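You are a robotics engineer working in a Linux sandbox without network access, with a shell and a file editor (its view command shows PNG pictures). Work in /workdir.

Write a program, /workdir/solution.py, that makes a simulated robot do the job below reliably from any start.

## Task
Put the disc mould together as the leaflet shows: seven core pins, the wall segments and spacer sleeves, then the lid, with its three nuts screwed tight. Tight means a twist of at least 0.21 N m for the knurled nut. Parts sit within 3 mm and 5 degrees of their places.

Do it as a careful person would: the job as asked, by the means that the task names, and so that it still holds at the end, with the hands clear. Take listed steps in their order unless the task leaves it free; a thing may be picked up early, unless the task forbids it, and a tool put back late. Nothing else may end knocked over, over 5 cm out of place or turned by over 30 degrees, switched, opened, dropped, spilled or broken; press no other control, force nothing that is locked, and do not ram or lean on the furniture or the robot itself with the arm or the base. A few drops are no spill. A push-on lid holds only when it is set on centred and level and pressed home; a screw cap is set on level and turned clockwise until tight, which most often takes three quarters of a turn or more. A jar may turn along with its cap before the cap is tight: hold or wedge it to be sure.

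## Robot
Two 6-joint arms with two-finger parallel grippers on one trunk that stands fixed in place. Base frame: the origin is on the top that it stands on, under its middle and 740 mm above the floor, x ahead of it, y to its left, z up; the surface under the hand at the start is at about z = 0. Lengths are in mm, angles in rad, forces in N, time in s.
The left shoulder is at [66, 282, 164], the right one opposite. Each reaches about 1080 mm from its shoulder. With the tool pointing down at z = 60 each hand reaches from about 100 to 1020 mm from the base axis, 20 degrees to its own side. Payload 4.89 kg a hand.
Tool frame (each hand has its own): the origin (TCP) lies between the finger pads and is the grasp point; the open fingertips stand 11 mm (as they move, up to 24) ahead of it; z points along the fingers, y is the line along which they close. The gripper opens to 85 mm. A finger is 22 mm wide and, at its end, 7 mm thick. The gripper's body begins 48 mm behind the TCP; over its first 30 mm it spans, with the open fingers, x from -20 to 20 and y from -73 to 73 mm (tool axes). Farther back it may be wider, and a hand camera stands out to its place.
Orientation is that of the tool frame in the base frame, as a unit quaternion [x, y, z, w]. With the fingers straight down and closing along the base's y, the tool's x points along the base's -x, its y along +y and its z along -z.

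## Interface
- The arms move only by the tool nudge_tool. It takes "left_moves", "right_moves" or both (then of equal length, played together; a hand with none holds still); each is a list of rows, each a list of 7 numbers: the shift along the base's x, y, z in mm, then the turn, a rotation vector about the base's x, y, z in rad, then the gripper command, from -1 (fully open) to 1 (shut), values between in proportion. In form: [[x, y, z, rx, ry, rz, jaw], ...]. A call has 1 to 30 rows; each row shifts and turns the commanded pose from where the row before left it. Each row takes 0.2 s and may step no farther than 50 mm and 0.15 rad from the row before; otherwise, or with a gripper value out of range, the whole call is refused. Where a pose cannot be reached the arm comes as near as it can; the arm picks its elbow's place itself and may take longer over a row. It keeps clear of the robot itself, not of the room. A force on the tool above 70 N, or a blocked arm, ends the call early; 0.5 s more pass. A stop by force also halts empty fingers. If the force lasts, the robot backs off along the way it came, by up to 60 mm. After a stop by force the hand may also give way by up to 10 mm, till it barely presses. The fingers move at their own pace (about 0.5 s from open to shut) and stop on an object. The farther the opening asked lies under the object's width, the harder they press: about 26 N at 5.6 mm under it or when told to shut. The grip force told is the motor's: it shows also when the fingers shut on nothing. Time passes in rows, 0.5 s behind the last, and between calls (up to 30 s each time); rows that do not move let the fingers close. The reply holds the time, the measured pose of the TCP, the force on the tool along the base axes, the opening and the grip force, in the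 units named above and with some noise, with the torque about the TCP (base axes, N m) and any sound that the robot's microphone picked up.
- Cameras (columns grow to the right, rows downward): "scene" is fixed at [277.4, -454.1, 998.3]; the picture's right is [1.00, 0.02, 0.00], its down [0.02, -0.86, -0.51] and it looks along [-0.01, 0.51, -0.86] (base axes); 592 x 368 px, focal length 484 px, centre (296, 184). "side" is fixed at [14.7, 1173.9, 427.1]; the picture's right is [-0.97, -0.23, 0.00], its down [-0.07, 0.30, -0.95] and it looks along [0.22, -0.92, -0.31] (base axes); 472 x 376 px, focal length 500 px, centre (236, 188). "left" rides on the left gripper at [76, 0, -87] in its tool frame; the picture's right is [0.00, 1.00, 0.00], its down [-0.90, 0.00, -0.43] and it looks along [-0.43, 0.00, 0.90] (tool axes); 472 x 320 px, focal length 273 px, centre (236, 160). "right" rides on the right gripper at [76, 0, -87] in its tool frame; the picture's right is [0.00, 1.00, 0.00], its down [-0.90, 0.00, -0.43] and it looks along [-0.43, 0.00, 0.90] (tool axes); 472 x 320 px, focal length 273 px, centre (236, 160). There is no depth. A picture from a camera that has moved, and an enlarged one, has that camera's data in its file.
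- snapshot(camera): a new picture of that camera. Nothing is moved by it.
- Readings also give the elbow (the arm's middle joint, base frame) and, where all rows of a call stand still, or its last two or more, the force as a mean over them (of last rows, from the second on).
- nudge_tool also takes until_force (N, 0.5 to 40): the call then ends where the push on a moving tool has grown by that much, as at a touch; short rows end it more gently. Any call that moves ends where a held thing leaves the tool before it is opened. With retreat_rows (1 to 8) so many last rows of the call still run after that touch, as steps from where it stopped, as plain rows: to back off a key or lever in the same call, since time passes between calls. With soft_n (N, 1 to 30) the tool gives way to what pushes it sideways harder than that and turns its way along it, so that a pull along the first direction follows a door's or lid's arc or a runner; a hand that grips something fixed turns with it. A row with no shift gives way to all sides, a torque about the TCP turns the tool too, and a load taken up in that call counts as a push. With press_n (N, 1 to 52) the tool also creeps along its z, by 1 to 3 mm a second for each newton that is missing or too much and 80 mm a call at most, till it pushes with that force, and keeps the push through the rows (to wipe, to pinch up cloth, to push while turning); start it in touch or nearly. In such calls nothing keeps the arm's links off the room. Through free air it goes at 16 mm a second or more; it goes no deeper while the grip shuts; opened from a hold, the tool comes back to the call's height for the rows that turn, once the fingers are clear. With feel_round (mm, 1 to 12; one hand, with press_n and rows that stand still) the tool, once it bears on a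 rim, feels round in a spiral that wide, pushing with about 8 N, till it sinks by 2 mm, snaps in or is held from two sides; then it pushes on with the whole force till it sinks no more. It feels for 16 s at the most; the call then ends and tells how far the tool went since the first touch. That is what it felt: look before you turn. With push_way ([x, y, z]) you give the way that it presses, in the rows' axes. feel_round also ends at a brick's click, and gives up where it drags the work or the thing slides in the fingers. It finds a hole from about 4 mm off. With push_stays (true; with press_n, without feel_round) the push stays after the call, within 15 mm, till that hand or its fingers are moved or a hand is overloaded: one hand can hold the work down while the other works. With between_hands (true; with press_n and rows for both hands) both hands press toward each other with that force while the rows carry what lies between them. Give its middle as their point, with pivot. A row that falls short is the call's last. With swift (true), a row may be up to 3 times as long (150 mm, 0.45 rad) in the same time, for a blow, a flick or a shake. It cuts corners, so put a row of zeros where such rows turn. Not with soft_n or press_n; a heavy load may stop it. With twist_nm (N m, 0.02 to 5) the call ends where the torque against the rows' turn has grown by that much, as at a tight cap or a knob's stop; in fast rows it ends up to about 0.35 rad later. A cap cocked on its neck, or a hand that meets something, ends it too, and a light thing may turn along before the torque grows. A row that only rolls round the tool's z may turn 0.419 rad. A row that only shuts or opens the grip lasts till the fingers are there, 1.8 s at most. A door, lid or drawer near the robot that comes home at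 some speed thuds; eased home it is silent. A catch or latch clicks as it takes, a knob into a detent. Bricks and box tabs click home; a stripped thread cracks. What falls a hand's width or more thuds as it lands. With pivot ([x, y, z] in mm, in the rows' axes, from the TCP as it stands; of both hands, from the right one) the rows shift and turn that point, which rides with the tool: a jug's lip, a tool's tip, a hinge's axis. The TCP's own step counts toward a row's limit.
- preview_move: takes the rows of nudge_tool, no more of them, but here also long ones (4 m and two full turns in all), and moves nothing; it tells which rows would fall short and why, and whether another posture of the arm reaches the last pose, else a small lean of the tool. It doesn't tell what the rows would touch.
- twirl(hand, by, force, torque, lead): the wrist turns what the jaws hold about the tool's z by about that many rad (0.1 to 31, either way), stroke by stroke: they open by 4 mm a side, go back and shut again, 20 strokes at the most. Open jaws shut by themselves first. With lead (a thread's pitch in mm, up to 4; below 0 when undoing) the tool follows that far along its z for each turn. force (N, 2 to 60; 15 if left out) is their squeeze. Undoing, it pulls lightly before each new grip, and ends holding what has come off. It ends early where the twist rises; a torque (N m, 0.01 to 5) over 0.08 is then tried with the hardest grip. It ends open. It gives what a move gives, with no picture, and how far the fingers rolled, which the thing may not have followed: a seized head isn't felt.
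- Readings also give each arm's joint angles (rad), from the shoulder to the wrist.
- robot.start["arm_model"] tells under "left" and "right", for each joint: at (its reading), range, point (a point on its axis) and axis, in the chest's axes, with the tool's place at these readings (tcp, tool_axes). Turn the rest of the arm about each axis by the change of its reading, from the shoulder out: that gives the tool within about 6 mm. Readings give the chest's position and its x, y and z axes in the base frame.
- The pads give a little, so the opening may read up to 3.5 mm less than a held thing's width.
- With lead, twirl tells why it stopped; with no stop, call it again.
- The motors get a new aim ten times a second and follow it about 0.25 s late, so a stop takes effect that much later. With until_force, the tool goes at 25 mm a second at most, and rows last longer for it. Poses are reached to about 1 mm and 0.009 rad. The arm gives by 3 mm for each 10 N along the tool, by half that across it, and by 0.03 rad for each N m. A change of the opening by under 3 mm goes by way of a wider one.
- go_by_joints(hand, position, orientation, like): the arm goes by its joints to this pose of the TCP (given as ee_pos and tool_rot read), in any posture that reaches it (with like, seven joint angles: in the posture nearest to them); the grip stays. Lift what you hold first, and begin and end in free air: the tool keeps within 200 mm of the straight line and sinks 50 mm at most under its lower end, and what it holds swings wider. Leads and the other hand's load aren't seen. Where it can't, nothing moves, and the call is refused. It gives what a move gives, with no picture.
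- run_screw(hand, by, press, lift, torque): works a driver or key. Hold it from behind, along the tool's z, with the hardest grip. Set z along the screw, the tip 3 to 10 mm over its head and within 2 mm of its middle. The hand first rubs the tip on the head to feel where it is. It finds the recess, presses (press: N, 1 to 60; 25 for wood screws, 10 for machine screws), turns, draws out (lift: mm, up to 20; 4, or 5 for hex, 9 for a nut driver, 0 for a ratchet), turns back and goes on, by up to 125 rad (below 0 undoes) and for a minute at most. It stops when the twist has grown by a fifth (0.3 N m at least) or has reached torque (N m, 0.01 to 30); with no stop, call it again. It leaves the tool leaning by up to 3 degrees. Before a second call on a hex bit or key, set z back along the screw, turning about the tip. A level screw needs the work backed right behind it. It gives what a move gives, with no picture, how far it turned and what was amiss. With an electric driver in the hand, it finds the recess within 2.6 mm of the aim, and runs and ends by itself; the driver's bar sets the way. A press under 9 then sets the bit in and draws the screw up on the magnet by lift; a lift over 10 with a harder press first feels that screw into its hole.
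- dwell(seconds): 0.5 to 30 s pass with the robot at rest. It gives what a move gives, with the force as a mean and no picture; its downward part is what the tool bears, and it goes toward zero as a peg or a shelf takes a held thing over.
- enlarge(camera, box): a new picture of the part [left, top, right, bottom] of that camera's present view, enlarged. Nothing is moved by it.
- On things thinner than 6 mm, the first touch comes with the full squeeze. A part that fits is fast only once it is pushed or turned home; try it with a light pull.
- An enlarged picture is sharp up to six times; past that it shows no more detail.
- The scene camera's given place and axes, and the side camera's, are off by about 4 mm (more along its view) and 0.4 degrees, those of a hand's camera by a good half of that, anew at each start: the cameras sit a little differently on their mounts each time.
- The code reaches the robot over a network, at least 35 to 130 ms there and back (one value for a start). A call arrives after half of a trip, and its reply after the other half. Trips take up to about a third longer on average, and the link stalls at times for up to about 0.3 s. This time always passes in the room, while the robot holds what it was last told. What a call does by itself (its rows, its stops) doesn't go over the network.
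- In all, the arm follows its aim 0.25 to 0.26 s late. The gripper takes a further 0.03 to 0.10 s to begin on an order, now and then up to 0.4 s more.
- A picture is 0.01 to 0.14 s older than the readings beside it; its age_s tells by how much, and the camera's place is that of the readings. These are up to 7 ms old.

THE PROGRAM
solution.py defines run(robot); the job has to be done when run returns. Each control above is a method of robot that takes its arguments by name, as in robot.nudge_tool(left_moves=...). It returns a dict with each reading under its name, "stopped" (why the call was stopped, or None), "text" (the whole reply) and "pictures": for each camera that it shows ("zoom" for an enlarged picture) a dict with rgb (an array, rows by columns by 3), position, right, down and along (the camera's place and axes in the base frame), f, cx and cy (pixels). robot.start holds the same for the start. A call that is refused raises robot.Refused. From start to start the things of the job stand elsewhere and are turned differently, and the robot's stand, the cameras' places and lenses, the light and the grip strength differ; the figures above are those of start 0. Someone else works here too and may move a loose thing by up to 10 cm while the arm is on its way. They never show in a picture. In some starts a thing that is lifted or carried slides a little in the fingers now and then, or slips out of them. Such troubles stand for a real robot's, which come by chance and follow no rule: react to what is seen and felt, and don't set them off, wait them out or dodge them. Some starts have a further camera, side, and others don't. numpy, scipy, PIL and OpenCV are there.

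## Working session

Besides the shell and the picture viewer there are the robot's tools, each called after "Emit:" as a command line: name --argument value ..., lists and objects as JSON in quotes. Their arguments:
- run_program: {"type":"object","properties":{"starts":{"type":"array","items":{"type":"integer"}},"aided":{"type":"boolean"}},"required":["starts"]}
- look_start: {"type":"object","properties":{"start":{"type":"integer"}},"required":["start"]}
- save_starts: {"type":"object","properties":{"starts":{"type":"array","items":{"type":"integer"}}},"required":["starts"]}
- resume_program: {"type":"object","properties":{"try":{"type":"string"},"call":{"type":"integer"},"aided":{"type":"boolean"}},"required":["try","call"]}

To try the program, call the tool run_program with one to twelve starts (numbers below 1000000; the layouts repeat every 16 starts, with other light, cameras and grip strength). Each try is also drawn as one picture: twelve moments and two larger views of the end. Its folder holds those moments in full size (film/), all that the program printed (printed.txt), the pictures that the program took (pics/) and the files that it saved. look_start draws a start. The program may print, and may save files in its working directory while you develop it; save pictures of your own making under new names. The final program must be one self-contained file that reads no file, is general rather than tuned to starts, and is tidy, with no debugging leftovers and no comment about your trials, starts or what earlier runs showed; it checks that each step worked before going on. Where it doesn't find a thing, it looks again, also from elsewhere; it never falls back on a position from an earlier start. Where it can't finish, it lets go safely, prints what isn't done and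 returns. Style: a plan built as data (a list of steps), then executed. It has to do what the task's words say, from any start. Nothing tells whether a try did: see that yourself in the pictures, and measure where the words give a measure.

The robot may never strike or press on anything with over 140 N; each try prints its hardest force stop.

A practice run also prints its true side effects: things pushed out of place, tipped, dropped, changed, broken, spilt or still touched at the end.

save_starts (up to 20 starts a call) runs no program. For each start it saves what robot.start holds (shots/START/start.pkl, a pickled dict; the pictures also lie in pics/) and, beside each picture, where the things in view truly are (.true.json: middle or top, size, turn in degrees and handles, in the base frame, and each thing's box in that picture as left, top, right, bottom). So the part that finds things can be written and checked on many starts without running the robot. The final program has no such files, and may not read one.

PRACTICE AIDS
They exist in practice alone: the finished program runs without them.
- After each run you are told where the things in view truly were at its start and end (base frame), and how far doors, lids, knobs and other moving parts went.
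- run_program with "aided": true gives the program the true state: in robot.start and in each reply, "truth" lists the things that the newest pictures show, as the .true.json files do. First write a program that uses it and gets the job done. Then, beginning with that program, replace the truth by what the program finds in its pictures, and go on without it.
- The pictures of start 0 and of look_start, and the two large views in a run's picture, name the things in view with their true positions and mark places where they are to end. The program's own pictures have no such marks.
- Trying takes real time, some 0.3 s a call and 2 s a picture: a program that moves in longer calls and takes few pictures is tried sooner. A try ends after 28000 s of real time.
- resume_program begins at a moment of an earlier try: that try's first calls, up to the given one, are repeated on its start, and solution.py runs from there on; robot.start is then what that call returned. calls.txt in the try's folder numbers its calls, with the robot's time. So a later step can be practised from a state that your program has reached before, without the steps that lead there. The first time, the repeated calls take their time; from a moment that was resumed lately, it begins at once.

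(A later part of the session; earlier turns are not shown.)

Emit:
run_program --starts '[32,33,34,35,37,39,41,42,43,44,46,47]' --aided true

```text
start 32: the program ran to its end; ended at 1949 s after 495 calls; force stops 0; side effects: none; picture: runs/015_start32/film.png
truly, at the start (base frame, mm): core pin middle [255.0, 14.0, 32.0], turned 90.0 degrees; core pin middle [255.0, -24.0, 32.0], turned 90.0 degrees; core pin middle [255.0, -62.0, 32.0], turned 90.0 degrees; core pin middle [255.0, -100.0, 32.0], turned 90.0 degrees; core pin middle [255.0, -138.0, 32.0], turned 90.0 degrees; core pin middle [255.0, -176.0, 32.0], turned 90.0 degrees; core pin middle [255.0, -214.0, 32.0], turned 90.0 degrees; wall segment middle [380.0, -49.0, 18.0], turned 139.0 degrees; spacer sleeve middle [193.0, -12.0, 18.0], turned 31.0 degrees; wall segment middle [108.0, -125.0, 18.0], turned 63.0 degrees; spacer sleeve middle [401.0, -186.0, 18.0], turned -110.0 degrees; wall segment middle [555.0, -137.0, 18.0], turned 136.0 degrees; spacer sleeve middle [519.0, 103.0, 18.0], turned -46.0 degrees; mould lid middle [409.0, 453.0, 19.0], turned 92.0 degrees; knurled nut middle [233.0, 99.0, 8.0], turned 102.0 degrees; knurled nut middle [214.0, 301.0, 8.0], turned -180.0 degrees
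truly, at the end (base frame, mm): core pin middle [380.0, 238.0, 31.0], turned 105.0 degrees; core pin middle [347.0, 219.0, 31.0], turned 105.0 degrees; core pin middle [347.0, 181.0, 31.0], turned 105.0 degrees; core pin middle [380.0, 162.0, 31.0], turned 104.0 degrees; core pin middle [413.0, 181.0, 31.0], turned 135.0 degrees; wall segment middle [444.0, 200.0, 32.0], turned -89.0 degrees; spacer sleeve middle [324.0, 298.0, 32.0], turned 96.0 degrees; wall segment middle [348.0, 144.0, 32.0], turned 151.0 degrees; spacer sleeve middle [324.0, 102.0, 32.0], turned -53.0 degrees; wall segment middle [348.0, 256.0, 32.0], turned 30.0 degrees; spacer sleeve middle [493.0, 201.0, 32.0], turned -76.0 degrees; mould lid middle [371.0, 216.0, 69.0], turned 30.0 degrees; knurled nut middle [493.0, 200.0, 64.0], turned 102.0 degrees; knurled nut middle [323.0, 298.0, 64.0], turned 130.0 degrees; knurled nut middle [323.0, 102.0, 64.0], turned -104.0 degrees
tighten nut 2: the nut is not tight on the lid
tighten nut 3: the nut is not tight on the lid
The mould is together and its nuts are tight.

start 33: the program ran to its end; ended at 1332 s after 499 calls; force stops 0; side effects: none; picture: runs/015_start33/film.png
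truly, at the start (base frame, mm): core pin middle [205.0, -236.0, 32.0], turned 90.0 degrees; core pin middle [205.0, -274.0, 32.0], turned 90.0 degrees; core pin middle [205.0, -312.0, 32.0], turned 90.0 degrees; core pin middle [205.0, -388.0, 32.0], turned 90.0 degrees; core pin middle [205.0, -464.0, 32.0], turned 90.0 degrees; wall segment middle [-10.0, -184.0, 18.0], turned -60.0 degrees; spacer sleeve middle [263.0, -220.0, 18.0], turned -7.0 degrees; wall segment middle [371.0, -349.0, 18.0], turned 138.0 degrees; spacer sleeve middle [289.0, -523.0, 18.0], turned -176.0 degrees; wall segment middle [557.0, -386.0, 18.0], turned -42.0 degrees; spacer sleeve middle [265.0, -277.0, 18.0], turned -128.0 degrees; mould lid middle [380.0, 172.0, 19.0], turned 87.0 degrees; knurled nut middle [111.0, -65.0, 8.0], turned -23.0 degrees; knurled nut middle [72.0, 141.0, 8.0], turned 75.0 degrees; knurled nut middle [180.0, 161.0, 8.0], turned 39.0 degrees; leaflet middle [622.0, -26.0, 133.0], turned -91.0 degrees
truly, at the end (base frame, mm): core pin middle [330.0, -50.0, 31.0], turned 60.0 degrees; core pin middle [363.0, -31.0, 31.0], turned 135.0 degrees; core pin middle [330.0, -12.0, 31.0], turned 120.0 degrees; core pin middle [297.0, -69.0, 31.0], turned 135.0 degrees; wall segment middle [298.0, 6.0, 32.0], turned 29.0 degrees; spacer sleeve middle [443.0, -50.0, 32.0], turned -8.0 degrees; wall segment middle [394.0, -50.0, 32.0], turned -90.0 degrees; spacer sleeve middle [274.0, -148.0, 32.0], turned -53.0 degrees; wall segment middle [296.0, -105.0, 32.0], turned 149.0 degrees; spacer sleeve middle [274.0, 47.0, 32.0], turned -22.0 degrees; mould lid middle [321.0, -34.0, 69.0], turned 30.0 degrees; knurled nut middle [443.0, -50.0, 64.0], turned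 -134.0 degrees; knurled nut middle [274.0, -148.0, 64.0], turned -15.0 degrees; knurled nut middle [273.0, 48.0, 64.0], turned -4.0 degrees
fit segment 2: a segment was not between the fingers
The mould is together and its nuts are tight.

start 34: the program ran to its end; ended at 1512 s after 502 calls; force stops 0; side effects: none; picture: runs/015_start34/film.png
truly, at the start (base frame, mm): core pin middle [255.0, -86.0, 32.0], turned 90.0 degrees; core pin middle [255.0, -124.0, 32.0], turned 90.0 degrees; core pin middle [255.0, -162.0, 32.0], turned 90.0 degrees; core pin middle [255.0, -200.0, 32.0], turned 90.0 degrees; core pin middle [255.0, -238.0, 32.0], turned 90.0 degrees; core pin middle [255.0, -276.0, 32.0], turned 90.0 degrees; core pin middle [255.0, -314.0, 32.0], turned 90.0 degrees; wall segment middle [121.0, -109.0, 18.0], turned 56.0 degrees; spacer sleeve middle [237.0, -403.0, 18.0], turned 46.0 degrees; wall segment middle [382.0, -390.0, 18.0], turned -11.0 degrees; spacer sleeve middle [644.0, -287.0, 18.0], turned 143.0 degrees; wall segment middle [366.0, -205.0, 18.0], turned -60.0 degrees; spacer sleeve middle [310.0, -55.0, 18.0], turned 33.0 degrees; mould lid middle [460.0, 481.0, 19.0], turned 51.0 degrees; knurled nut middle [195.0, 39.0, 8.0], turned -68.0 degrees; knurled nut middle [385.0, 291.0, 8.0], turned -72.0 degrees
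truly, at the end (base frame, mm): core pin middle [380.0, 100.0, 31.0], turned 90.0 degrees; core pin middle [413.0, 119.0, 31.0], turned 90.0 degrees; core pin middle [380.0, 138.0, 31.0], turned 105.0 degrees; core pin middle [347.0, 119.0, 31.0], turned 105.0 degrees; core pin middle [347.0, 81.0, 31.0], turned 90.0 degrees; core pin middle [380.0, 62.0, 31.0], turned 105.0 degrees; core pin middle [413.0, 81.0, 31.0], turned -150.0 degrees; wall segment middle [348.0, 156.0, 32.0], turned 30.0 degrees; spacer sleeve middle [323.0, 3.0, 32.0], turned -8.0 degrees; wall segment middle [347.0, 45.0, 32.0], turned 149.0 degrees; spacer sleeve middle [323.0, 199.0, 32.0], turned -111.0 degrees; wall segment middle [444.0, 100.0, 32.0], turned -90.0 degrees; spacer sleeve middle [493.0, 101.0, 32.0], turned -13.0 degrees; mould lid middle [370.0, 117.0, 69.0], turned 30.0 degrees; knurled nut middle [324.0, 2.0, 64.0], turned -110.0 degrees; knurled nut middle [493.0, 100.0, 64.0], turned -125.0 degrees
put nut 2 on: a nut was not between the fingers
The mould is together and its nuts are tight.

start 35: the program ran to its end; ended at 1389 s after 515 calls; force stops 0; side effects: none; picture: runs/015_start35/film.png
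truly, at the start (base frame, mm): core pin middle [205.0, -186.0, 32.0], turned 90.0 degrees; core pin middle [205.0, -224.0, 32.0], turned 90.0 degrees; core pin middle [205.0, -262.0, 32.0], turned 90.0 degrees; core pin middle [205.0, -300.0, 32.0], turned 90.0 degrees; core pin middle [205.0, -338.0, 32.0], turned 90.0 degrees; core pin middle [205.0, -376.0, 32.0], turned 90.0 degrees; core pin middle [205.0, -414.0, 32.0], turned 90.0 degrees; wall segment middle [24.0, -205.0, 18.0], turned -92.0 degrees; spacer sleeve middle [283.0, -152.0, 18.0], turned -87.0 degrees; wall segment middle [526.0, -498.0, 18.0], turned -48.0 degrees; spacer sleeve middle [285.0, -283.0, 18.0], turned -48.0 degrees; wall segment middle [410.0, -304.0, 18.0], turned 17.0 degrees; spacer sleeve middle [169.0, -318.0, 18.0], turned 103.0 degrees; mould lid middle [265.0, 384.0, 19.0], turned 90.0 degrees; knurled nut middle [156.0, 131.0, 8.0], turned -8.0 degrees; knurled nut middle [302.0, 178.0, 8.0], turned 39.0 degrees
truly, at the end (base frame, mm): core pin middle [330.0, 0.0, 31.0], turned 90.0 degrees; core pin middle [363.0, 19.0, 31.0], turned 90.0 degrees; core pin middle [330.0, 38.0, 31.0], turned -165.0 degrees; wall segment middle [298.0, 56.0, 32.0], turned 30.0 degrees; spacer sleeve middle [443.0, 0.0, 32.0], turned -147.0 degrees; wall segment middle [298.0, -55.0, 32.0], turned 149.0 degrees; spacer sleeve middle [274.0, 98.0, 32.0], turned 67.0 degrees; wall segment middle [394.0, -1.0, 32.0], turned -90.0 degrees; spacer sleeve middle [273.0, -98.0, 32.0], turned 166.0 degrees; mould lid middle [320.0, 16.0, 69.0], turned 30.0 degrees; knurled nut middle [273.0, 98.0, 64.0], turned -42.0 degrees; knurled nut middle [443.0, 0.0, 64.0], turned -27.0 degrees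; knurled nut middle [274.0, -98.0, 64.0], turned 72.0 degrees
fit pin 7: a pin slipped out of the left hand
The mould is together and its nuts are tight.

start 37: the program ran to its end; ended at 1304 s after 488 calls; force stops 0; side effects: none; picture: runs/015_start37/film.png
truly, at the start (base frame, mm): core pin middle [255.0, -186.0, 32.0], turned 90.0 degrees; core pin middle [255.0, -224.0, 32.0], turned 90.0 degrees; core pin middle [255.0, -262.0, 32.0], turned 90.0 degrees; core pin middle [255.0, -338.0, 32.0], turned 90.0 degrees; core pin middle [255.0, -376.0, 32.0], turned 90.0 degrees; core pin middle [255.0, -414.0, 32.0], turned 90.0 degrees; wall segment middle [363.0, -346.0, 18.0], turned -83.0 degrees; spacer sleeve middle [181.0, -374.0, 18.0], turned -30.0 degrees; wall segment middle [105.0, -175.0, 18.0], turned 63.0 degrees; spacer sleeve middle [452.0, -407.0, 18.0], turned 77.0 degrees; wall segment middle [373.0, -181.0, 18.0], turned 147.0 degrees; spacer sleeve middle [487.0, -145.0, 18.0], turned -124.0 degrees; mould lid middle [301.0, 398.0, 19.0], turned 33.0 degrees; knurled nut middle [156.0, 208.0, 8.0], turned -70.0 degrees; knurled nut middle [336.0, 205.0, 8.0], turned 139.0 degrees; knurled nut middle [185.0, 21.0, 8.0], turned -108.0 degrees
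truly, at the end (base frame, mm): core pin middle [380.0, 0.0, 31.0], turned 89.0 degrees; core pin middle [413.0, 19.0, 31.0], turned 89.0 degrees; core pin middle [380.0, 38.0, 31.0], turned 105.0 degrees; core pin middle [347.0, 19.0, 31.0], turned 105.0 degrees; core pin middle [347.0, -19.0, 31.0], turned -150.0 degrees; core pin middle [380.0, -38.0, 31.0], turned 105.0 degrees; core pin middle [413.0, -19.0, 31.0], turned 106.0 degrees; wall segment middle [349.0, -56.0, 32.0], turned 151.0 degrees; spacer sleeve middle [323.0, 99.0, 32.0], turned 52.0 degrees; wall segment middle [348.0, 56.0, 32.0], turned 30.0 degrees; spacer sleeve middle [324.0, -98.0, 32.0], turned 151.0 degrees; wall segment middle [444.0, 0.0, 32.0], turned -89.0 degrees; spacer sleeve middle [493.0, 0.0, 32.0], turned -68.0 degrees; mould lid middle [370.0, 17.0, 69.0], turned 30.0 degrees; knurled nut middle [324.0, -98.0, 64.0], turned -144.0 degrees; knurled nut middle [493.0, 0.0, 64.0], turned 73.0 degrees
fit segment 1: a segment was not between the fingers
The mould is together and its nuts are tight.

start 39: the program ran to its end; ended at 1258 s after 464 calls; force stops 0; side effects: none; picture: runs/015_start39/film.png
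truly, at the start (base frame, mm): core pin middle [255.0, -86.0, 32.0], turned 90.0 degrees; core pin middle [255.0, -124.0, 32.0], turned 90.0 degrees; core pin middle [255.0, -162.0, 32.0], turned 90.0 degrees; core pin middle [255.0, -200.0, 32.0], turned 90.0 degrees; core pin middle [255.0, -238.0, 32.0], turned 90.0 degrees; core pin middle [255.0, -276.0, 32.0], turned 90.0 degrees; core pin middle [255.0, -314.0, 32.0], turned 90.0 degrees; wall segment middle [371.0, -377.0, 18.0], turned -37.0 degrees; spacer sleeve middle [320.0, -152.0, 18.0], turned -81.0 degrees; wall segment middle [403.0, -182.0, 18.0], turned -90.0 degrees; spacer sleeve middle [579.0, -188.0, 18.0], turned -35.0 degrees; wall segment middle [486.0, -155.0, 18.0], turned -87.0 degrees; mould lid middle [441.0, 469.0, 19.0], turned 164.0 degrees; knurled nut middle [107.0, 183.0, 8.0], turned -125.0 degrees; knurled nut middle [250.0, 208.0, 8.0], turned 153.0 degrees; knurled nut middle [191.0, 314.0, 8.0], turned 87.0 degrees
truly, at the end (base frame, mm): core pin middle [380.0, 100.0, 31.0], turned 89.0 degrees; core pin middle [413.0, 119.0, 31.0], turned 90.0 degrees; core pin middle [380.0, 138.0, 31.0], turned 105.0 degrees; core pin middle [347.0, 119.0, 31.0], turned 105.0 degrees; core pin middle [347.0, 81.0, 31.0], turned 90.0 degrees; core pin middle [380.0, 62.0, 31.0], turned 105.0 degrees; core pin middle [413.0, 81.0, 31.0], turned -150.0 degrees; wall segment middle [348.0, 44.0, 32.0], turned 150.0 degrees; spacer sleeve middle [323.0, 198.0, 32.0], turned -8.0 degrees; wall segment middle [444.0, 100.0, 32.0], turned -90.0 degrees; spacer sleeve middle [493.0, 100.0, 32.0], turned -36.0 degrees; wall segment middle [349.0, 156.0, 32.0], turned 29.0 degrees; spacer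 sleeve middle [324.0, 2.0, 32.0], turned -44.0 degrees; mould lid middle [370.0, 83.0, 69.0], turned 150.0 degrees; knurled nut middle [323.0, 2.0, 64.0], turned 179.0 degrees; knurled nut middle [493.0, 100.0, 64.0], turned 116.0 degrees
The mould is together and its nuts are tight.

start 41: the program ran to its end; ended at 1977 s after 786 calls; force stops 0; side effects: none; picture: runs/015_start41/film.png
truly, at the start (base frame, mm): core pin middle [255.0, -386.0, 32.0], turned 90.0 degrees; core pin middle [255.0, -424.0, 32.0], turned 90.0 degrees; core pin middle [255.0, -462.0, 32.0], turned 90.0 degrees; core pin middle [255.0, -500.0, 32.0], turned 90.0 degrees; core pin middle [255.0, -538.0, 32.0], turned 90.0 degrees; core pin middle [255.0, -576.0, 32.0], turned 90.0 degrees; core pin middle [255.0, -614.0, 32.0], turned 90.0 degrees; wall segment middle [214.0, -147.0, 18.0], turned -105.0 degrees; spacer sleeve middle [47.0, -587.0, 18.0], turned 34.0 degrees; wall segment middle [392.0, -456.0, 18.0], turned 87.0 degrees; spacer sleeve middle [468.0, -646.0, 18.0], turned -126.0 degrees; wall segment middle [637.0, -490.0, 18.0], turned 11.0 degrees; spacer sleeve middle [469.0, -536.0, 18.0], turned -139.0 degrees; mould lid middle [409.0, 118.0, 19.0], turned -105.0 degrees; knurled nut middle [184.0, -393.0, 8.0], turned -117.0 degrees; knurled nut middle [214.0, 154.0, 8.0], turned -25.0 degrees
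truly, at the end (base frame, mm): core pin middle [380.0, -200.0, 31.0], turned 104.0 degrees; core pin middle [413.0, -181.0, 31.0], turned 105.0 degrees; core pin middle [380.0, -162.0, 31.0], turned 134.0 degrees; core pin middle [347.0, -181.0, 31.0], turned -126.0 degrees; core pin middle [347.0, -219.0, 31.0], turned -150.0 degrees; core pin middle [380.0, -238.0, 31.0], turned 167.0 degrees; core pin middle [413.0, -219.0, 31.0], turned 167.0 degrees; wall segment middle [445.0, -199.0, 32.0], turned -90.0 degrees; spacer sleeve middle [324.0, -297.0, 32.0], turned -154.0 degrees; wall segment middle [349.0, -144.0, 32.0], turned 30.0 degrees; spacer sleeve middle [324.0, -101.0, 32.0], turned -126.0 degrees; wall segment middle [348.0, -256.0, 32.0], turned 150.0 degrees; spacer sleeve middle [493.0, -200.0, 32.0], turned -106.0 degrees; mould lid middle [398.0, -199.0, 69.0], turned -90.0 degrees; knurled nut middle [324.0, -298.0, 64.0], turned -43.0 degrees; knurled nut middle [324.0, -102.0, 64.0], turned -92.0 degrees
fit pin 4: a pin slipped out of the right hand
fit sleeve 1: a sleeve slipped out of the right hand
fit sleeve 1: a sleeve slipped out of the right hand
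fit sleeve 2: a sleeve slipped out of the right hand
The mould is together and its nuts are tight.

start 42: the program ran to its end; ended at 1379 s after 522 calls; force stops 0; side effects: none; picture: runs/015_start42/film.png
truly, at the start (base frame, mm): core pin middle [255.0, -186.0, 32.0], turned 90.0 degrees; core pin middle [255.0, -224.0, 32.0], turned 90.0 degrees; core pin middle [255.0, -262.0, 32.0], turned 90.0 degrees; core pin middle [255.0, -300.0, 32.0], turned 90.0 degrees; core pin middle [255.0, -338.0, 32.0], turned 90.0 degrees; core pin middle [255.0, -376.0, 32.0], turned 90.0 degrees; core pin middle [255.0, -414.0, 32.0], turned 90.0 degrees; wall segment middle [361.0, -470.0, 18.0], turned -26.0 degrees; spacer sleeve middle [185.0, -339.0, 18.0], turned -116.0 degrees; wall segment middle [464.0, -210.0, 18.0], turned -72.0 degrees; spacer sleeve middle [195.0, -413.0, 18.0], turned 16.0 degrees; wall segment middle [550.0, -478.0, 18.0], turned 153.0 degrees; spacer sleeve middle [371.0, -261.0, 18.0], turned 93.0 degrees; mould lid middle [382.0, 332.0, 19.0], turned 16.0 degrees; knurled nut middle [113.0, 113.0, 8.0], turned -51.0 degrees; knurled nut middle [65.0, 200.0, 8.0], turned -56.0 degrees
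truly, at the end (base frame, mm): core pin middle [380.0, 0.0, 31.0], turned 90.0 degrees; core pin middle [413.0, 19.0, 31.0], turned 75.0 degrees; core pin middle [380.0, 38.0, 31.0], turned 105.0 degrees; core pin middle [347.0, 19.0, 31.0], turned 105.0 degrees; core pin middle [347.0, -19.0, 31.0], turned -148.0 degrees; core pin middle [380.0, -38.0, 31.0], turned 108.0 degrees; core pin middle [413.0, -19.0, 31.0], turned 107.0 degrees; wall segment middle [348.0, 56.0, 32.0], turned 30.0 degrees; spacer sleeve middle [323.0, 98.0, 32.0], turned -57.0 degrees; wall segment middle [444.0, 1.0, 32.0], turned -89.0 degrees; spacer sleeve middle [324.0, -98.0, 32.0], turned 40.0 degrees; wall segment middle [349.0, -56.0, 32.0], turned 150.0 degrees; spacer sleeve middle [493.0, 1.0, 32.0], turned 107.0 degrees; mould lid middle [371.0, 16.0, 69.0], turned 30.0 degrees; knurled nut middle [493.0, 0.0, 64.0], turned -57.0 degrees; knurled nut middle [323.0, 98.0, 64.0], turned -115.0 degrees
fit segment 2: a segment was not between the fingers
fit segment 3: a segment slipped out of the right hand
The mould is together and its nuts are tight.

start 43: the program ran to its end; ended at 1394 s after 514 calls; force stops 0; side effects: none; picture: runs/015_start43/film.png
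truly, at the start (base frame, mm): core pin middle [255.0, -286.0, 32.0], turned 90.0 degrees; core pin middle [255.0, -324.0, 32.0], turned 90.0 degrees; core pin middle [255.0, -362.0, 32.0], turned 90.0 degrees; core pin middle [255.0, -400.0, 32.0], turned 90.0 degrees; core pin middle [255.0, -438.0, 32.0], turned 90.0 degrees; core pin middle [255.0, -476.0, 32.0], turned 90.0 degrees; core pin middle [255.0, -514.0, 32.0], turned 90.0 degrees; wall segment middle [92.0, -174.0, 18.0], turned 97.0 degrees; spacer sleeve middle [407.0, -583.0, 18.0], turned -135.0 degrees; wall segment middle [406.0, -371.0, 18.0], turned -91.0 degrees; spacer sleeve middle [344.0, -443.0, 18.0], turned -117.0 degrees; wall segment middle [524.0, -372.0, 18.0], turned -83.0 degrees; spacer sleeve middle [349.0, -558.0, 18.0], turned -170.0 degrees; mould lid middle [325.0, 202.0, 19.0], turned 91.0 degrees; knurled nut middle [301.0, 47.0, 8.0], turned -98.0 degrees; knurled nut middle [119.0, 23.0, 8.0], turned -27.0 degrees
truly, at the end (base frame, mm): core pin middle [380.0, -100.0, 31.0], turned 74.0 degrees; core pin middle [413.0, -81.0, 31.0], turned -180.0 degrees; core pin middle [380.0, -62.0, 31.0], turned 104.0 degrees; core pin middle [347.0, -81.0, 31.0], turned 90.0 degrees; core pin middle [413.0, -119.0, 31.0], turned 165.0 degrees; core pin middle [347.0, -119.0, 31.0], turned 106.0 degrees; core pin middle [380.0, -138.0, 31.0], turned -149.0 degrees; wall segment middle [349.0, -155.0, 32.0], turned 150.0 degrees; spacer sleeve middle [323.0, -198.0, 32.0], turned -45.0 degrees; wall segment middle [444.0, -100.0, 32.0], turned -90.0 degrees; spacer sleeve middle [492.0, -100.0, 32.0], turned -86.0 degrees; wall segment middle [349.0, -44.0, 32.0], turned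 30.0 degrees; spacer sleeve middle [323.0, -2.0, 32.0], turned -19.0 degrees; mould lid middle [371.0, -83.0, 69.0], turned 30.0 degrees; knurled nut middle [493.0, -100.0, 64.0], turned 166.0 degrees; knurled nut middle [324.0, -198.0, 64.0], turned 152.0 degrees
fit pin 5: a pin slipped out of the left hand
The mould is together and its nuts are tight.

start 44: the program ran to its end; ended at 1334 s after 469 calls; force stops 0; side effects: none; picture: runs/015_start44/film.png
truly, at the start (base frame, mm): core pin middle [255.0, -36.0, 32.0], turned 90.0 degrees; core pin middle [255.0, -74.0, 32.0], turned 90.0 degrees; core pin middle [255.0, -112.0, 32.0], turned 90.0 degrees; core pin middle [255.0, -150.0, 32.0], turned 90.0 degrees; core pin middle [255.0, -188.0, 32.0], turned 90.0 degrees; core pin middle [255.0, -226.0, 32.0], turned 90.0 degrees; core pin middle [255.0, -264.0, 32.0], turned 90.0 degrees; wall segment middle [290.0, 11.0, 18.0], turned -2.0 degrees; spacer sleeve middle [570.0, -138.0, 18.0], turned 77.0 degrees; wall segment middle [347.0, -131.0, 18.0], turned -90.0 degrees; spacer sleeve middle [456.0, -53.0, 18.0], turned -54.0 degrees; wall segment middle [385.0, -411.0, 18.0], turned 60.0 degrees; spacer sleeve middle [516.0, -258.0, 18.0], turned 26.0 degrees; mould lid middle [450.0, 533.0, 19.0], turned -20.0 degrees; knurled nut middle [236.0, 270.0, 8.0], turned -47.0 degrees; knurled nut middle [183.0, 176.0, 8.0], turned 160.0 degrees
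truly, at the end (base frame, mm): core pin middle [380.0, 150.0, 31.0], turned 90.0 degrees; core pin middle [413.0, 169.0, 31.0], turned 89.0 degrees; core pin middle [380.0, 188.0, 31.0], turned 104.0 degrees; core pin middle [347.0, 169.0, 31.0], turned 105.0 degrees; core pin middle [347.0, 131.0, 31.0], turned 89.0 degrees; core pin middle [380.0, 112.0, 31.0], turned 105.0 degrees; core pin middle [413.0, 131.0, 31.0], turned 150.0 degrees; wall segment middle [444.0, 150.0, 32.0], turned -90.0 degrees; spacer sleeve middle [324.0, 248.0, 32.0], turned 173.0 degrees; wall segment middle [348.0, 206.0, 32.0], turned 30.0 degrees; spacer sleeve middle [493.0, 149.0, 32.0], turned -84.0 degrees; wall segment middle [348.0, 95.0, 32.0], turned 150.0 degrees; spacer sleeve middle [323.0, 52.0, 32.0], turned 84.0 degrees; mould lid middle [400.0, 150.0, 69.0], turned -90.0 degrees; knurled nut middle [493.0, 150.0, 64.0], turned -92.0 degrees; knurled nut middle [323.0, 248.0, 64.0], turned 134.0 degrees
The mould is together and its nuts are tight.

start 46: the program ran to its end; ended at 1351 s after 502 calls; force stops 0; side effects: none; picture: runs/015_start46/film.png
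truly, at the start (base frame, mm): core pin middle [255.0, -36.0, 32.0], turned 90.0 degrees; core pin middle [255.0, -74.0, 32.0], turned 90.0 degrees; core pin middle [255.0, -112.0, 32.0], turned 90.0 degrees; core pin middle [255.0, -150.0, 32.0], turned 90.0 degrees; core pin middle [255.0, -188.0, 32.0], turned 90.0 degrees; core pin middle [255.0, -226.0, 32.0], turned 90.0 degrees; core pin middle [255.0, -264.0, 32.0], turned 90.0 degrees; wall segment middle [340.0, -82.0, 18.0], turned -89.0 degrees; spacer sleeve middle [69.0, 61.0, 18.0], turned 97.0 degrees; wall segment middle [523.0, -161.0, 18.0], turned -169.0 degrees; spacer sleeve middle [183.0, -191.0, 18.0], turned 83.0 degrees; wall segment middle [365.0, -377.0, 18.0], turned 150.0 degrees; spacer sleeve middle [627.0, -264.0, 18.0], turned 67.0 degrees; mould lid middle [396.0, 442.0, 19.0], turned -80.0 degrees; knurled nut middle [221.0, 505.0, 8.0], turned 29.0 degrees; knurled nut middle [129.0, 200.0, 8.0], turned -129.0 degrees
truly, at the end (base frame, mm): core pin middle [380.0, 150.0, 31.0], turned 91.0 degrees; core pin middle [413.0, 169.0, 31.0], turned 90.0 degrees; core pin middle [380.0, 188.0, 31.0], turned 105.0 degrees; core pin middle [347.0, 169.0, 31.0], turned 105.0 degrees; core pin middle [347.0, 131.0, 31.0], turned 90.0 degrees; core pin middle [380.0, 112.0, 31.0], turned 105.0 degrees; core pin middle [413.0, 131.0, 31.0], turned 150.0 degrees; wall segment middle [444.0, 151.0, 32.0], turned -90.0 degrees; spacer sleeve middle [494.0, 150.0, 32.0], turned 28.0 degrees; wall segment middle [347.0, 205.0, 32.0], turned 30.0 degrees; spacer sleeve middle [323.0, 249.0, 32.0], turned 160.0 degrees; wall segment middle [348.0, 94.0, 32.0], turned 150.0 degrees; spacer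 sleeve middle [323.0, 52.0, 32.0], turned 128.0 degrees; mould lid middle [399.0, 151.0, 69.0], turned -90.0 degrees; knurled nut middle [323.0, 52.0, 64.0], turned -45.0 degrees; knurled nut middle [493.0, 150.0, 64.0], turned 165.0 degrees
fit sleeve 1: a sleeve slipped out of the right hand
The mould is together and its nuts are tight.

start 47: the program ran to its end; ended at 1631 s after 635 calls; force stops 0; side effects: none; picture: runs/015_start47/film.png
truly, at the start (base frame, mm): core pin middle [255.0, -186.0, 32.0], turned 90.0 degrees; core pin middle [255.0, -224.0, 32.0], turned 90.0 degrees; core pin middle [255.0, -262.0, 32.0], turned 90.0 degrees; core pin middle [255.0, -300.0, 32.0], turned 90.0 degrees; core pin middle [255.0, -338.0, 32.0], turned 90.0 degrees; core pin middle [255.0, -376.0, 32.0], turned 90.0 degrees; core pin middle [255.0, -414.0, 32.0], turned 90.0 degrees; wall segment middle [392.0, -288.0, 18.0], turned -92.0 degrees; spacer sleeve middle [490.0, -283.0, 18.0], turned 106.0 degrees; wall segment middle [105.0, -123.0, 18.0], turned -69.0 degrees; spacer sleeve middle [177.0, -258.0, 18.0], turned 38.0 degrees; wall segment middle [568.0, -352.0, 18.0], turned 103.0 degrees; spacer sleeve middle [347.0, -437.0, 18.0], turned -54.0 degrees; mould lid middle [472.0, 403.0, 19.0], turned 177.0 degrees; knurled nut middle [439.0, 198.0, 8.0], turned 52.0 degrees; knurled nut middle [183.0, 128.0, 8.0], turned -151.0 degrees
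truly, at the end (base frame, mm): core pin middle [380.0, 0.0, 31.0], turned 90.0 degrees; core pin middle [413.0, 19.0, 31.0], turned 90.0 degrees; core pin middle [380.0, 38.0, 31.0], turned 105.0 degrees; core pin middle [347.0, 19.0, 31.0], turned 105.0 degrees; core pin middle [347.0, -19.0, 31.0], turned -150.0 degrees; core pin middle [380.0, -38.0, 31.0], turned 106.0 degrees; core pin middle [413.0, -19.0, 31.0], turned 106.0 degrees; wall segment middle [347.0, 55.0, 32.0], turned 31.0 degrees; spacer sleeve middle [492.0, 0.0, 32.0], turned -143.0 degrees; wall segment middle [444.0, 1.0, 32.0], turned -89.0 degrees; spacer sleeve middle [324.0, 98.0, 32.0], turned 69.0 degrees; wall segment middle [349.0, -56.0, 32.0], turned 151.0 degrees; spacer sleeve middle [323.0, -98.0, 32.0], turned 36.0 degrees; mould lid middle [371.0, -17.0, 69.0], turned 150.0 degrees; knurled nut middle [493.0, 0.0, 64.0], turned 7.0 degrees; knurled nut middle [323.0, 98.0, 64.0], turned -163.0 degrees
fit segment 2: a segment slipped out of the left hand
fit sleeve 1: a sleeve slipped out of the left hand
fit sleeve 1: a sleeve slipped out of the right hand
fit sleeve 1: a sleeve slipped out of the right hand
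The mould is together and its nuts are tight.
```

```bash
cd /workdir
grep -n -A60 "== put nut 1" runs/015_start32/log.txt | cut -c1-220 | grep -v creep | head -120; grep -A200 "== tighten nut 2" runs/015_start32/log.txt | grep -v creep | cut -c1-220 | head -70
```

```text
217: 645.0  360 == put nut 1 on
218- 652.1  363 fit #62 fit_resting nut [232.21  98.01   0.  ] change [-1.79  2.01  0.    0.    0.    0.  ] support 0.82 truth [233.0, 99.0, 8.0] t0
221- 658.2  368 grip 0 30.2
222- 660.0  370 picked nut left lean 0.31 cost 0.39 w 30.2
223- 665.1  373 fit #63 measure_in_hand nut [490.   198.63  84.62] change [-0.25  0.14  0.37 -0.04  0.4  -0.  ] support 0.86 truth [491.0, 199.0, 93.0] t1
228- 669.9  377 lower True off [-0.83 -0.06 -1.58  0.22  0.07  0.29]
229- 671.0  378 grip 39 38.7
230- 672.8  379 let go nut [491.65 199.38  70.92] tilt 0.0 lean 0.44
231- 672.8  380 fit #64 height_over nut [492.34 199.35  62.8 ] change [-0.24 -0.46 -1.7   0.    0.    0.  ] support 0.86 truth [493.0, 200.0, 72.0] t0
232- 672.8  380 == tighten nut 1
235- 680.7  387 grip 0 30.5
236- 743.5  388 twirl 18.33 7 [493.1 200.2  88.9] [-0.01, 0.01, 0.0]
237- 804.3  389 twirl 15.71 6 [492.9 200.   86.9] [0.01, -0.03, 0.05]
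238- 840.3  390 twirl 5.69 4 [492.8 200.1  86. ] [0.02, 0.03, 0.03]
239- 840.3  390 STOP twirl the twist at the wrist rose to the torque asked for
240- 842.1  392 fit #66 height_over nut [492.46 199.46  57.04] change [ 0.14 -0.41  1.04  0.    0.    0.  ] support 0.91 truth [493.0, 200.0, 64.0] t0
241- 842.1  392 == put nut 2 on
242- 870.3  400 fit #67 fit_resting nut [213.99 300.39   0.  ] change [0.99 0.39 0.   0.   0.   0.  ] support 0.81 truth [214.0, 301.0, 8.0] t0
245- 876.9  405 grip 0 29.8
246- 878.6  407 picked nut right lean 0.37 cost 1.19 w 30.2
247- 882.7  410 fit #68 measure_in_hand nut [324.72 294.18  86.41] change [-0.1  -0.17  0.71  0.01  0.52 -0.  ] support 0.87 truth [324.0, 295.0, 95.0] t0
252- 887.2  414 lower True off [ 0.06  0.22 -1.29  0.08 -0.2   0.38]
253- 888.2  415 grip 39 39.0
254- 890.1  416 let go nut [323.69 297.32  71.21] tilt 0.0 lean 1.11
255- 890.1  417 fit #69 height_over nut [323.6  297.17  63.42] change [-0.01  0.04 -1.08  0.    0.   -0.  ] support 0.88 truth [324.0, 298.0, 72.0] t0
256- 890.1  417 == tighten nut 2
259- 897.5  424 grip 0 29.6
260- 957.6  425 twirl 18.33 7 [323.4 297.9  89.2] [0.0, -0.01, -0.02]
261-1026.5  426 twirl 18.85 7 [323.5 297.7  85.5] [0.0, 0.0, 0.03]
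262-1085.4  427 twirl 8.83 7 [323.3 298.2  85.2] [-0.01, 0.02, -0.02]
263-1152.5  428 twirl 16.23 6 [323.4 297.5  83.8] [0.0, 0.01, -0.03]
264-1218.4  429 twirl 15.88 6 [323.4 297.1  82.8] [0.0, -0.02, -0.02]
265-1220.2  431 fit #71 height_over nut [323.52 297.11  55.02] change [-0.08 -0.02 -0.98  0.    0.    0.  ] support 0.89 truth [324.0, 298.0, 64.0] t0
266-1220.2  431 PRINT tighten nut 2: the nut is not tight on the lid
269-1232.4  438 grip 0 29.5
270-1310.9  439 twirl 14.16 9 [323.6 297.7  82.7] [-0.02, 0.04, -0.04]
271-1377.4  440 twirl 13.61 7 [323.5 298.1  79.6] [0.0, 0.02, -0.06]
272-1447.5  441 twirl 7.5 9 [324.4 298.3  80.1] [0.01, -0.03, 0.0]
273-1447.5  441 STOP twirl the twist at the wrist rose to the torque asked for
274-1449.4  443 fit #73 height_over nut [323.72 297.15  55.4 ] change [ 0.12  0.02 -0.6   0.    0.    0.  ] support 0.87 truth [324.0, 298.0, 64.0] t0
275-1449.4  443 == put nut 3 on
276-1470.3  450 fit #74 fit_resting nut [357.1  612.01   0.  ] change [0.1  3.01 0.   0.   0.   0.  ] support 0.8 truth [324.0, 298.0, 64.0] t0
 890.1  417 == tighten nut 2
 897.5  424 grip 0 29.6
 957.6  425 twirl 18.33 7 [323.4 297.9  89.2] [0.0, -0.01, -0.02]
1026.5  426 twirl 18.85 7 [323.5 297.7  85.5] [0.0, 0.0, 0.03]
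1085.4  427 twirl 8.83 7 [323.3 298.2  85.2] [-0.01, 0.02, -0.02]
1152.5  428 twirl 16.23 6 [323.4 297.5  83.8] [0.0, 0.01, -0.03]
1218.4  429 twirl 15.88 6 [323.4 297.1  82.8] [0.0, -0.02, -0.02]
1220.2  431 fit #71 height_over nut [323.52 297.11  55.02] change [-0.08 -0.02 -0.98  0.    0.    0.  ] support 0.89 truth [324.0, 298.0, 64.0] t0
1220.2  431 PRINT tighten nut 2: the nut is not tight on the lid
1232.4  438 grip 0 29.5
1310.9  439 twirl 14.16 9 [323.6 297.7  82.7] [-0.02, 0.04, -0.04]
1377.4  440 twirl 13.61 7 [323.5 298.1  79.6] [0.0, 0.02, -0.06]
1447.5  441 twirl 7.5 9 [324.4 298.3  80.1] [0.01, -0.03, 0.0]
1447.5  441 STOP twirl the twist at the wrist rose to the torque asked for
1449.4  443 fit #73 height_over nut [323.72 297.15  55.4 ] change [ 0.12  0.02 -0.6   0.    0.    0.  ] support 0.87 truth [324.0, 298.0, 64.0] t0
1449.4  443 == put nut 3 on
1470.3  450 fit #74 fit_resting nut [357.1  612.01   0.  ] change [0.1  3.01 0.   0.   0.   0.  ] support 0.8 truth [324.0, 298.0, 64.0] t0
1477.1  455 grip 0 29.7
1478.8  457 picked nut left lean 0.11 cost 1.18 w 30.2
1485.4  460 fit #75 measure_in_hand nut [322.06 101.14  87.5 ] change [ 0.09  0.38  0.83  0.11  0.22 -0.  ] support 0.84 truth [324.0, 298.0, 64.0] t0
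1490.4  464 lower True off [-0.48 -0.58 -1.4   0.03 -0.06  0.37]
1491.4  465 grip 39 39.1
1493.3  466 let go nut [322.72 101.64  71.1 ] tilt 0.0 lean 0.3
1493.3  467 fit #76 height_over nut [323.13 101.14  62.19] change [ 0.01 -0.19 -2.31  0.    0.    0.  ] support 0.88 truth [493.0, 200.0, 64.0] t0
1493.3  467 == tighten nut 3
1501.1  474 grip 0 29.8
1561.5  475 twirl 18.33 7 [323.  102.2  88.8] [0.01, -0.01, -0.04]
1621.6  476 twirl 15.71 6 [323.3 102.4  85.8] [-0.01, -0.02, -0.02]
1693.4  477 twirl 15.71 7 [322.9 102.   83.8] [-0.01, -0.03, 0.0]
1756.6  478 twirl 15.71 6 [322.8 102.1  83.2] [-0.01, 0.02, 0.0]
1826.7  479 twirl 13.6 7 [323.7 102.4  83.5] [-0.04, 0.01, -0.03]
1828.5  481 fit #78 height_over nut [322.75 100.76  54.65] change [-0.57 -0.39 -1.35  0.    0.    0.  ] support 0.83 truth [493.0, 200.0, 64.0] t0
1828.5  481 PRINT tighten nut 3: the nut is not tight on the lid
1837.7  488 grip 0 30.2
1900.5  489 twirl 15.18 8 [324.2 102.2  82.5] [0.0, 0.01, 0.0]
1937.2  490 twirl 3.19 4 [323.9 101.9  80.6] [-0.02, -0.03, -0.02]
1937.2  490 STOP twirl the twist at the wrist rose to the torque asked for
1939.0  492 fit #80 height_over nut [323.13 101.2   54.4 ] change [-0.18  0.05 -1.6   0.    0.    0.  ] support 0.89 truth [493.0, 200.0, 64.0] t0
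1939.0  492 == take the hands clear
1949.3  495 PRINT The mould is together and its nuts are tight.
```

View /workdir/runs/015_start32/film.png

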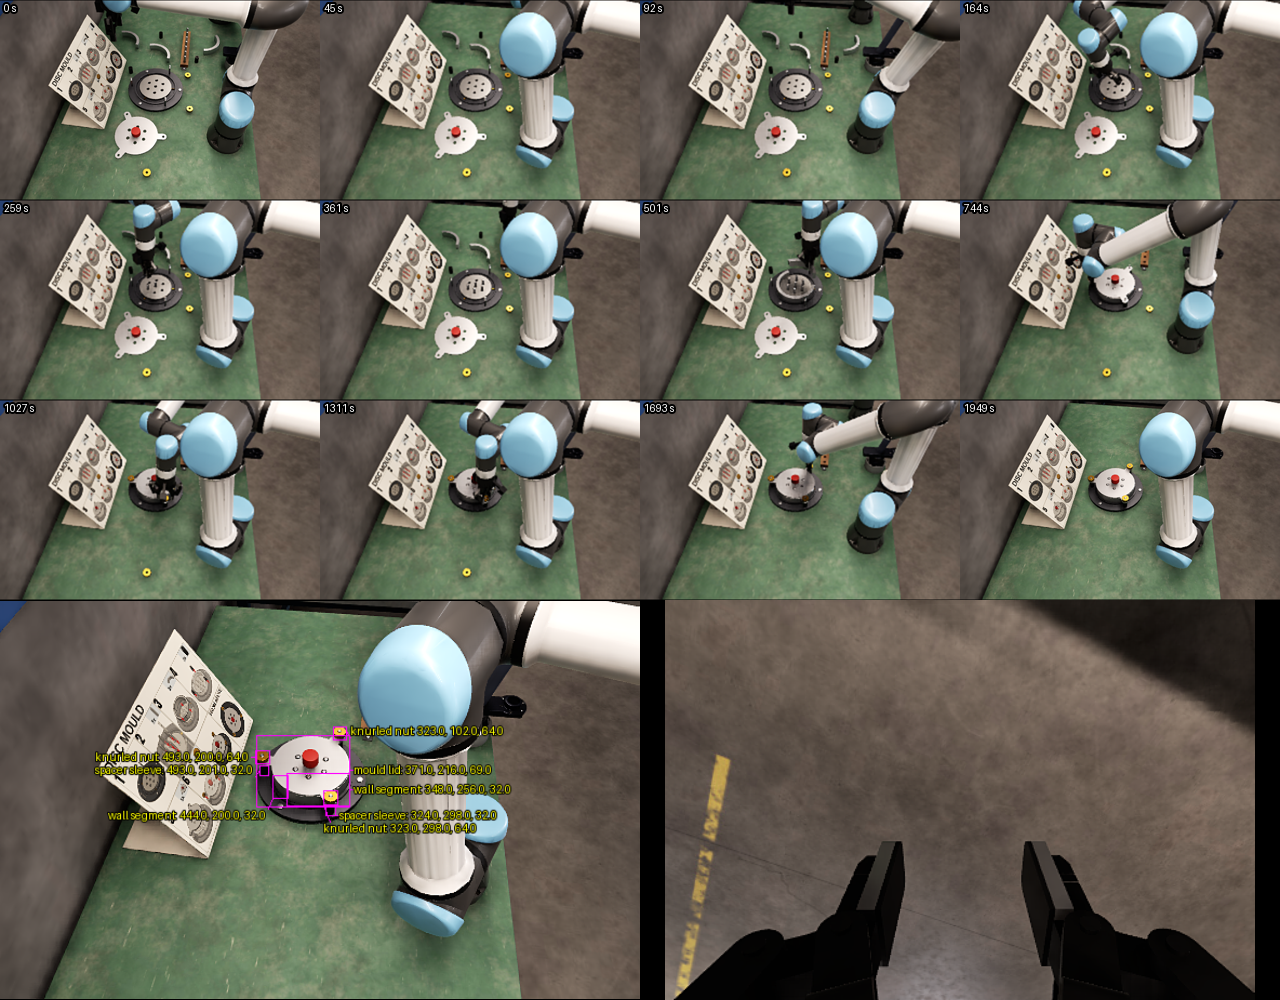

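```bash
cd /workdir && ls runs/015_start32; grep -n twirl runs/015_start32/calls.txt | head -30 | cut -c1-300; for s in 32 33 34 35 37 39 41 42 43 44 46 47; do echo "-- $s"; grep -E "twirl [0-9]|== tighten|grip 0 (29|3[01])" runs/015_start$s/log.txt | awk '/==/{printf "\n  "; next} /grip/{printf "w%s ", $5; next} {printf "%s/%s(z%s) ", $4,$5,$(NF-3)}'; echo; done
```

```text
calls.txt
film
film.png
log.pkl
log.txt
pics
printed.txt
solution.py
388:388 743.5 s twirl
389:389 804.3 s twirl
390:390 840.3 s twirl
425:425 957.6 s twirl
426:426 1026.5 s twirl
427:427 1085.4 s twirl
428:428 1152.5 s twirl
429:429 1218.4 s twirl
439:439 1310.9 s twirl
440:440 1377.4 s twirl
441:441 1447.5 s twirl
475:475 1561.5 s twirl
476:476 1621.6 s twirl
477:477 1693.4 s twirl
478:478 1756.6 s twirl
479:479 1826.7 s twirl
489:489 1900.5 s twirl
490:490 1937.2 s twirl
-- 32
w30.2 
  w30.5 18.33/7(z88.9]) 15.71/6(z86.9]) 5.69/4(z]) w29.8 
  w29.6 18.33/7(z89.2]) 18.85/7(z85.5]) 8.83/7(z85.2]) 16.23/6(z83.8]) 15.88/6(z82.8]) w29.5 14.16/9(z82.7]) 13.61/7(z79.6]) 7.5/9(z80.1]) w29.7 
  w29.8 18.33/7(z88.8]) 15.71/6(z85.8]) 15.71/7(z83.8]) 15.71/6(z83.2]) 13.6/7(z83.5]) w30.2 15.18/8(z82.5]) 3.19/4(z80.6]) 
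-- 33
w30.5 
  w30.5 18.33/7(z90.5]) 15.71/6(z87.5]) 4.08/5(z87.1]) w30.2 
  w30.3 18.33/7(z89.2]) 15.71/6(z]) 4.08/4(z84.2]) w29.5 
  w29.8 18.33/7(z87.8]) 15.71/6(z84.3]) 4.08/4(z83.5]) 
-- 34
w29.6 
  w30.4 18.33/7(z89.6]) 15.71/6(z86.6]) 10.37/8(z85.3]) 0.04/2(z85.4]) w29.6 
  w29.9 18.33/7(z88.8]) 15.71/6(z]) 7.19/7(z85.6]) 9.7/9(z85.3]) 0.02/2(z85.4]) w30.3 
  w30.5 18.33/7(z88.6]) 15.71/6(z84.8]) 3.63/4(z84.3]) 
-- 35
w30.1 
  w30.5 18.33/7(z89.9]) 15.71/6(z87.2]) 4.08/4(z86.8]) w30.3 
  w30.5 18.33/7(z90.4]) 15.71/6(z87.8]) 3.63/4(z]) w30.5 
  w30.4 18.33/7(z90.6]) 15.71/6(z87.3]) 4.08/4(z86.1]) 
-- 37
w30.0 
  w29.7 18.33/7(z]) 18.85/7(z85.4]) 0.72/2(z85.8]) w29.9 
  w30.1 18.33/7(z91.2]) 15.71/6(z87.6]) 4.07/4(z87.2]) w30.6 
  w30.2 18.33/7(z89.1]) 15.71/6(z87.4]) 4.07/4(z85.8]) 
-- 39
w29.9 
  w30.3 18.33/7(z91.3]) 15.71/6(z87.3]) 4.08/4(z86.8]) w30.0 
  w29.7 18.33/7(z89.3]) 15.71/6(z86.1]) 3.63/4(z85.5]) w29.9 
  w29.7 18.33/7(z]) 15.71/6(z86.6]) 4.08/4(z85.6]) 
-- 41
w30.1 
  w30.7 18.33/7(z]) 15.71/6(z86.9]) 4.08/4(z]) w30.3 
  w29.8 18.33/7(z]) 15.71/6(z87.7]) 4.08/4(z86.6]) w29.5 
  w29.5 18.33/7(z89.3]) 15.71/6(z86.8]) 4.08/4(z86.3]) 
-- 42
w30.1 
  w29.7 18.33/7(z]) 15.71/6(z84.9]) 4.07/4(z84.5]) w29.9 
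  w29.4 18.33/7(z]) 15.71/6(z86.5]) 4.07/4(z]) w29.4 
  w29.6 18.33/7(z90.7]) 15.71/6(z87.8]) 4.07/4(z86.5]) 
-- 43
w30.4 
  w30.4 18.33/7(z89.3]) 15.71/6(z86.3]) 4.08/4(z85.2]) w29.8 
  w29.7 18.33/7(z89.5]) 15.71/6(z86.7]) 4.07/4(z85.5]) w29.5 
  w29.4 18.33/7(z89.1]) 15.71/6(z85.4]) 4.07/4(z84.8]) 
-- 44
w29.3 
  w29.5 18.33/7(z88.6]) 15.71/6(z85.6]) 8.66/7(z85.2]) w30.0 
  w29.8 18.33/7(z88.7]) 15.71/6(z86.5]) 4.07/5(z85.3]) w30.4 
  w30.1 18.33/7(z]) 15.71/6(z]) 5.81/7(z85.6]) 
-- 46
w30.6 
  w29.9 18.33/7(z89.2]) 15.71/6(z87.2]) 4.08/4(z86.6]) w30.4 
  w30.0 18.33/7(z90.4]) 15.71/6(z87.3]) 3.63/4(z]) w29.6 
  w30.3 18.33/7(z89.6]) 15.71/6(z85.7]) 3.63/4(z84.4]) 
-- 47
w30.5 
  w29.5 18.33/7(z88.4]) 15.71/6(z85.3]) 4.08/4(z83.8]) w29.4 
  w29.8 18.33/7(z88.1]) 15.71/6(z84.8]) 4.07/4(z83.6]) w30.4 
  w30.4 18.33/7(z90.5]) 15.71/6(z87.1]) 4.08/4(z85.8]) 
```

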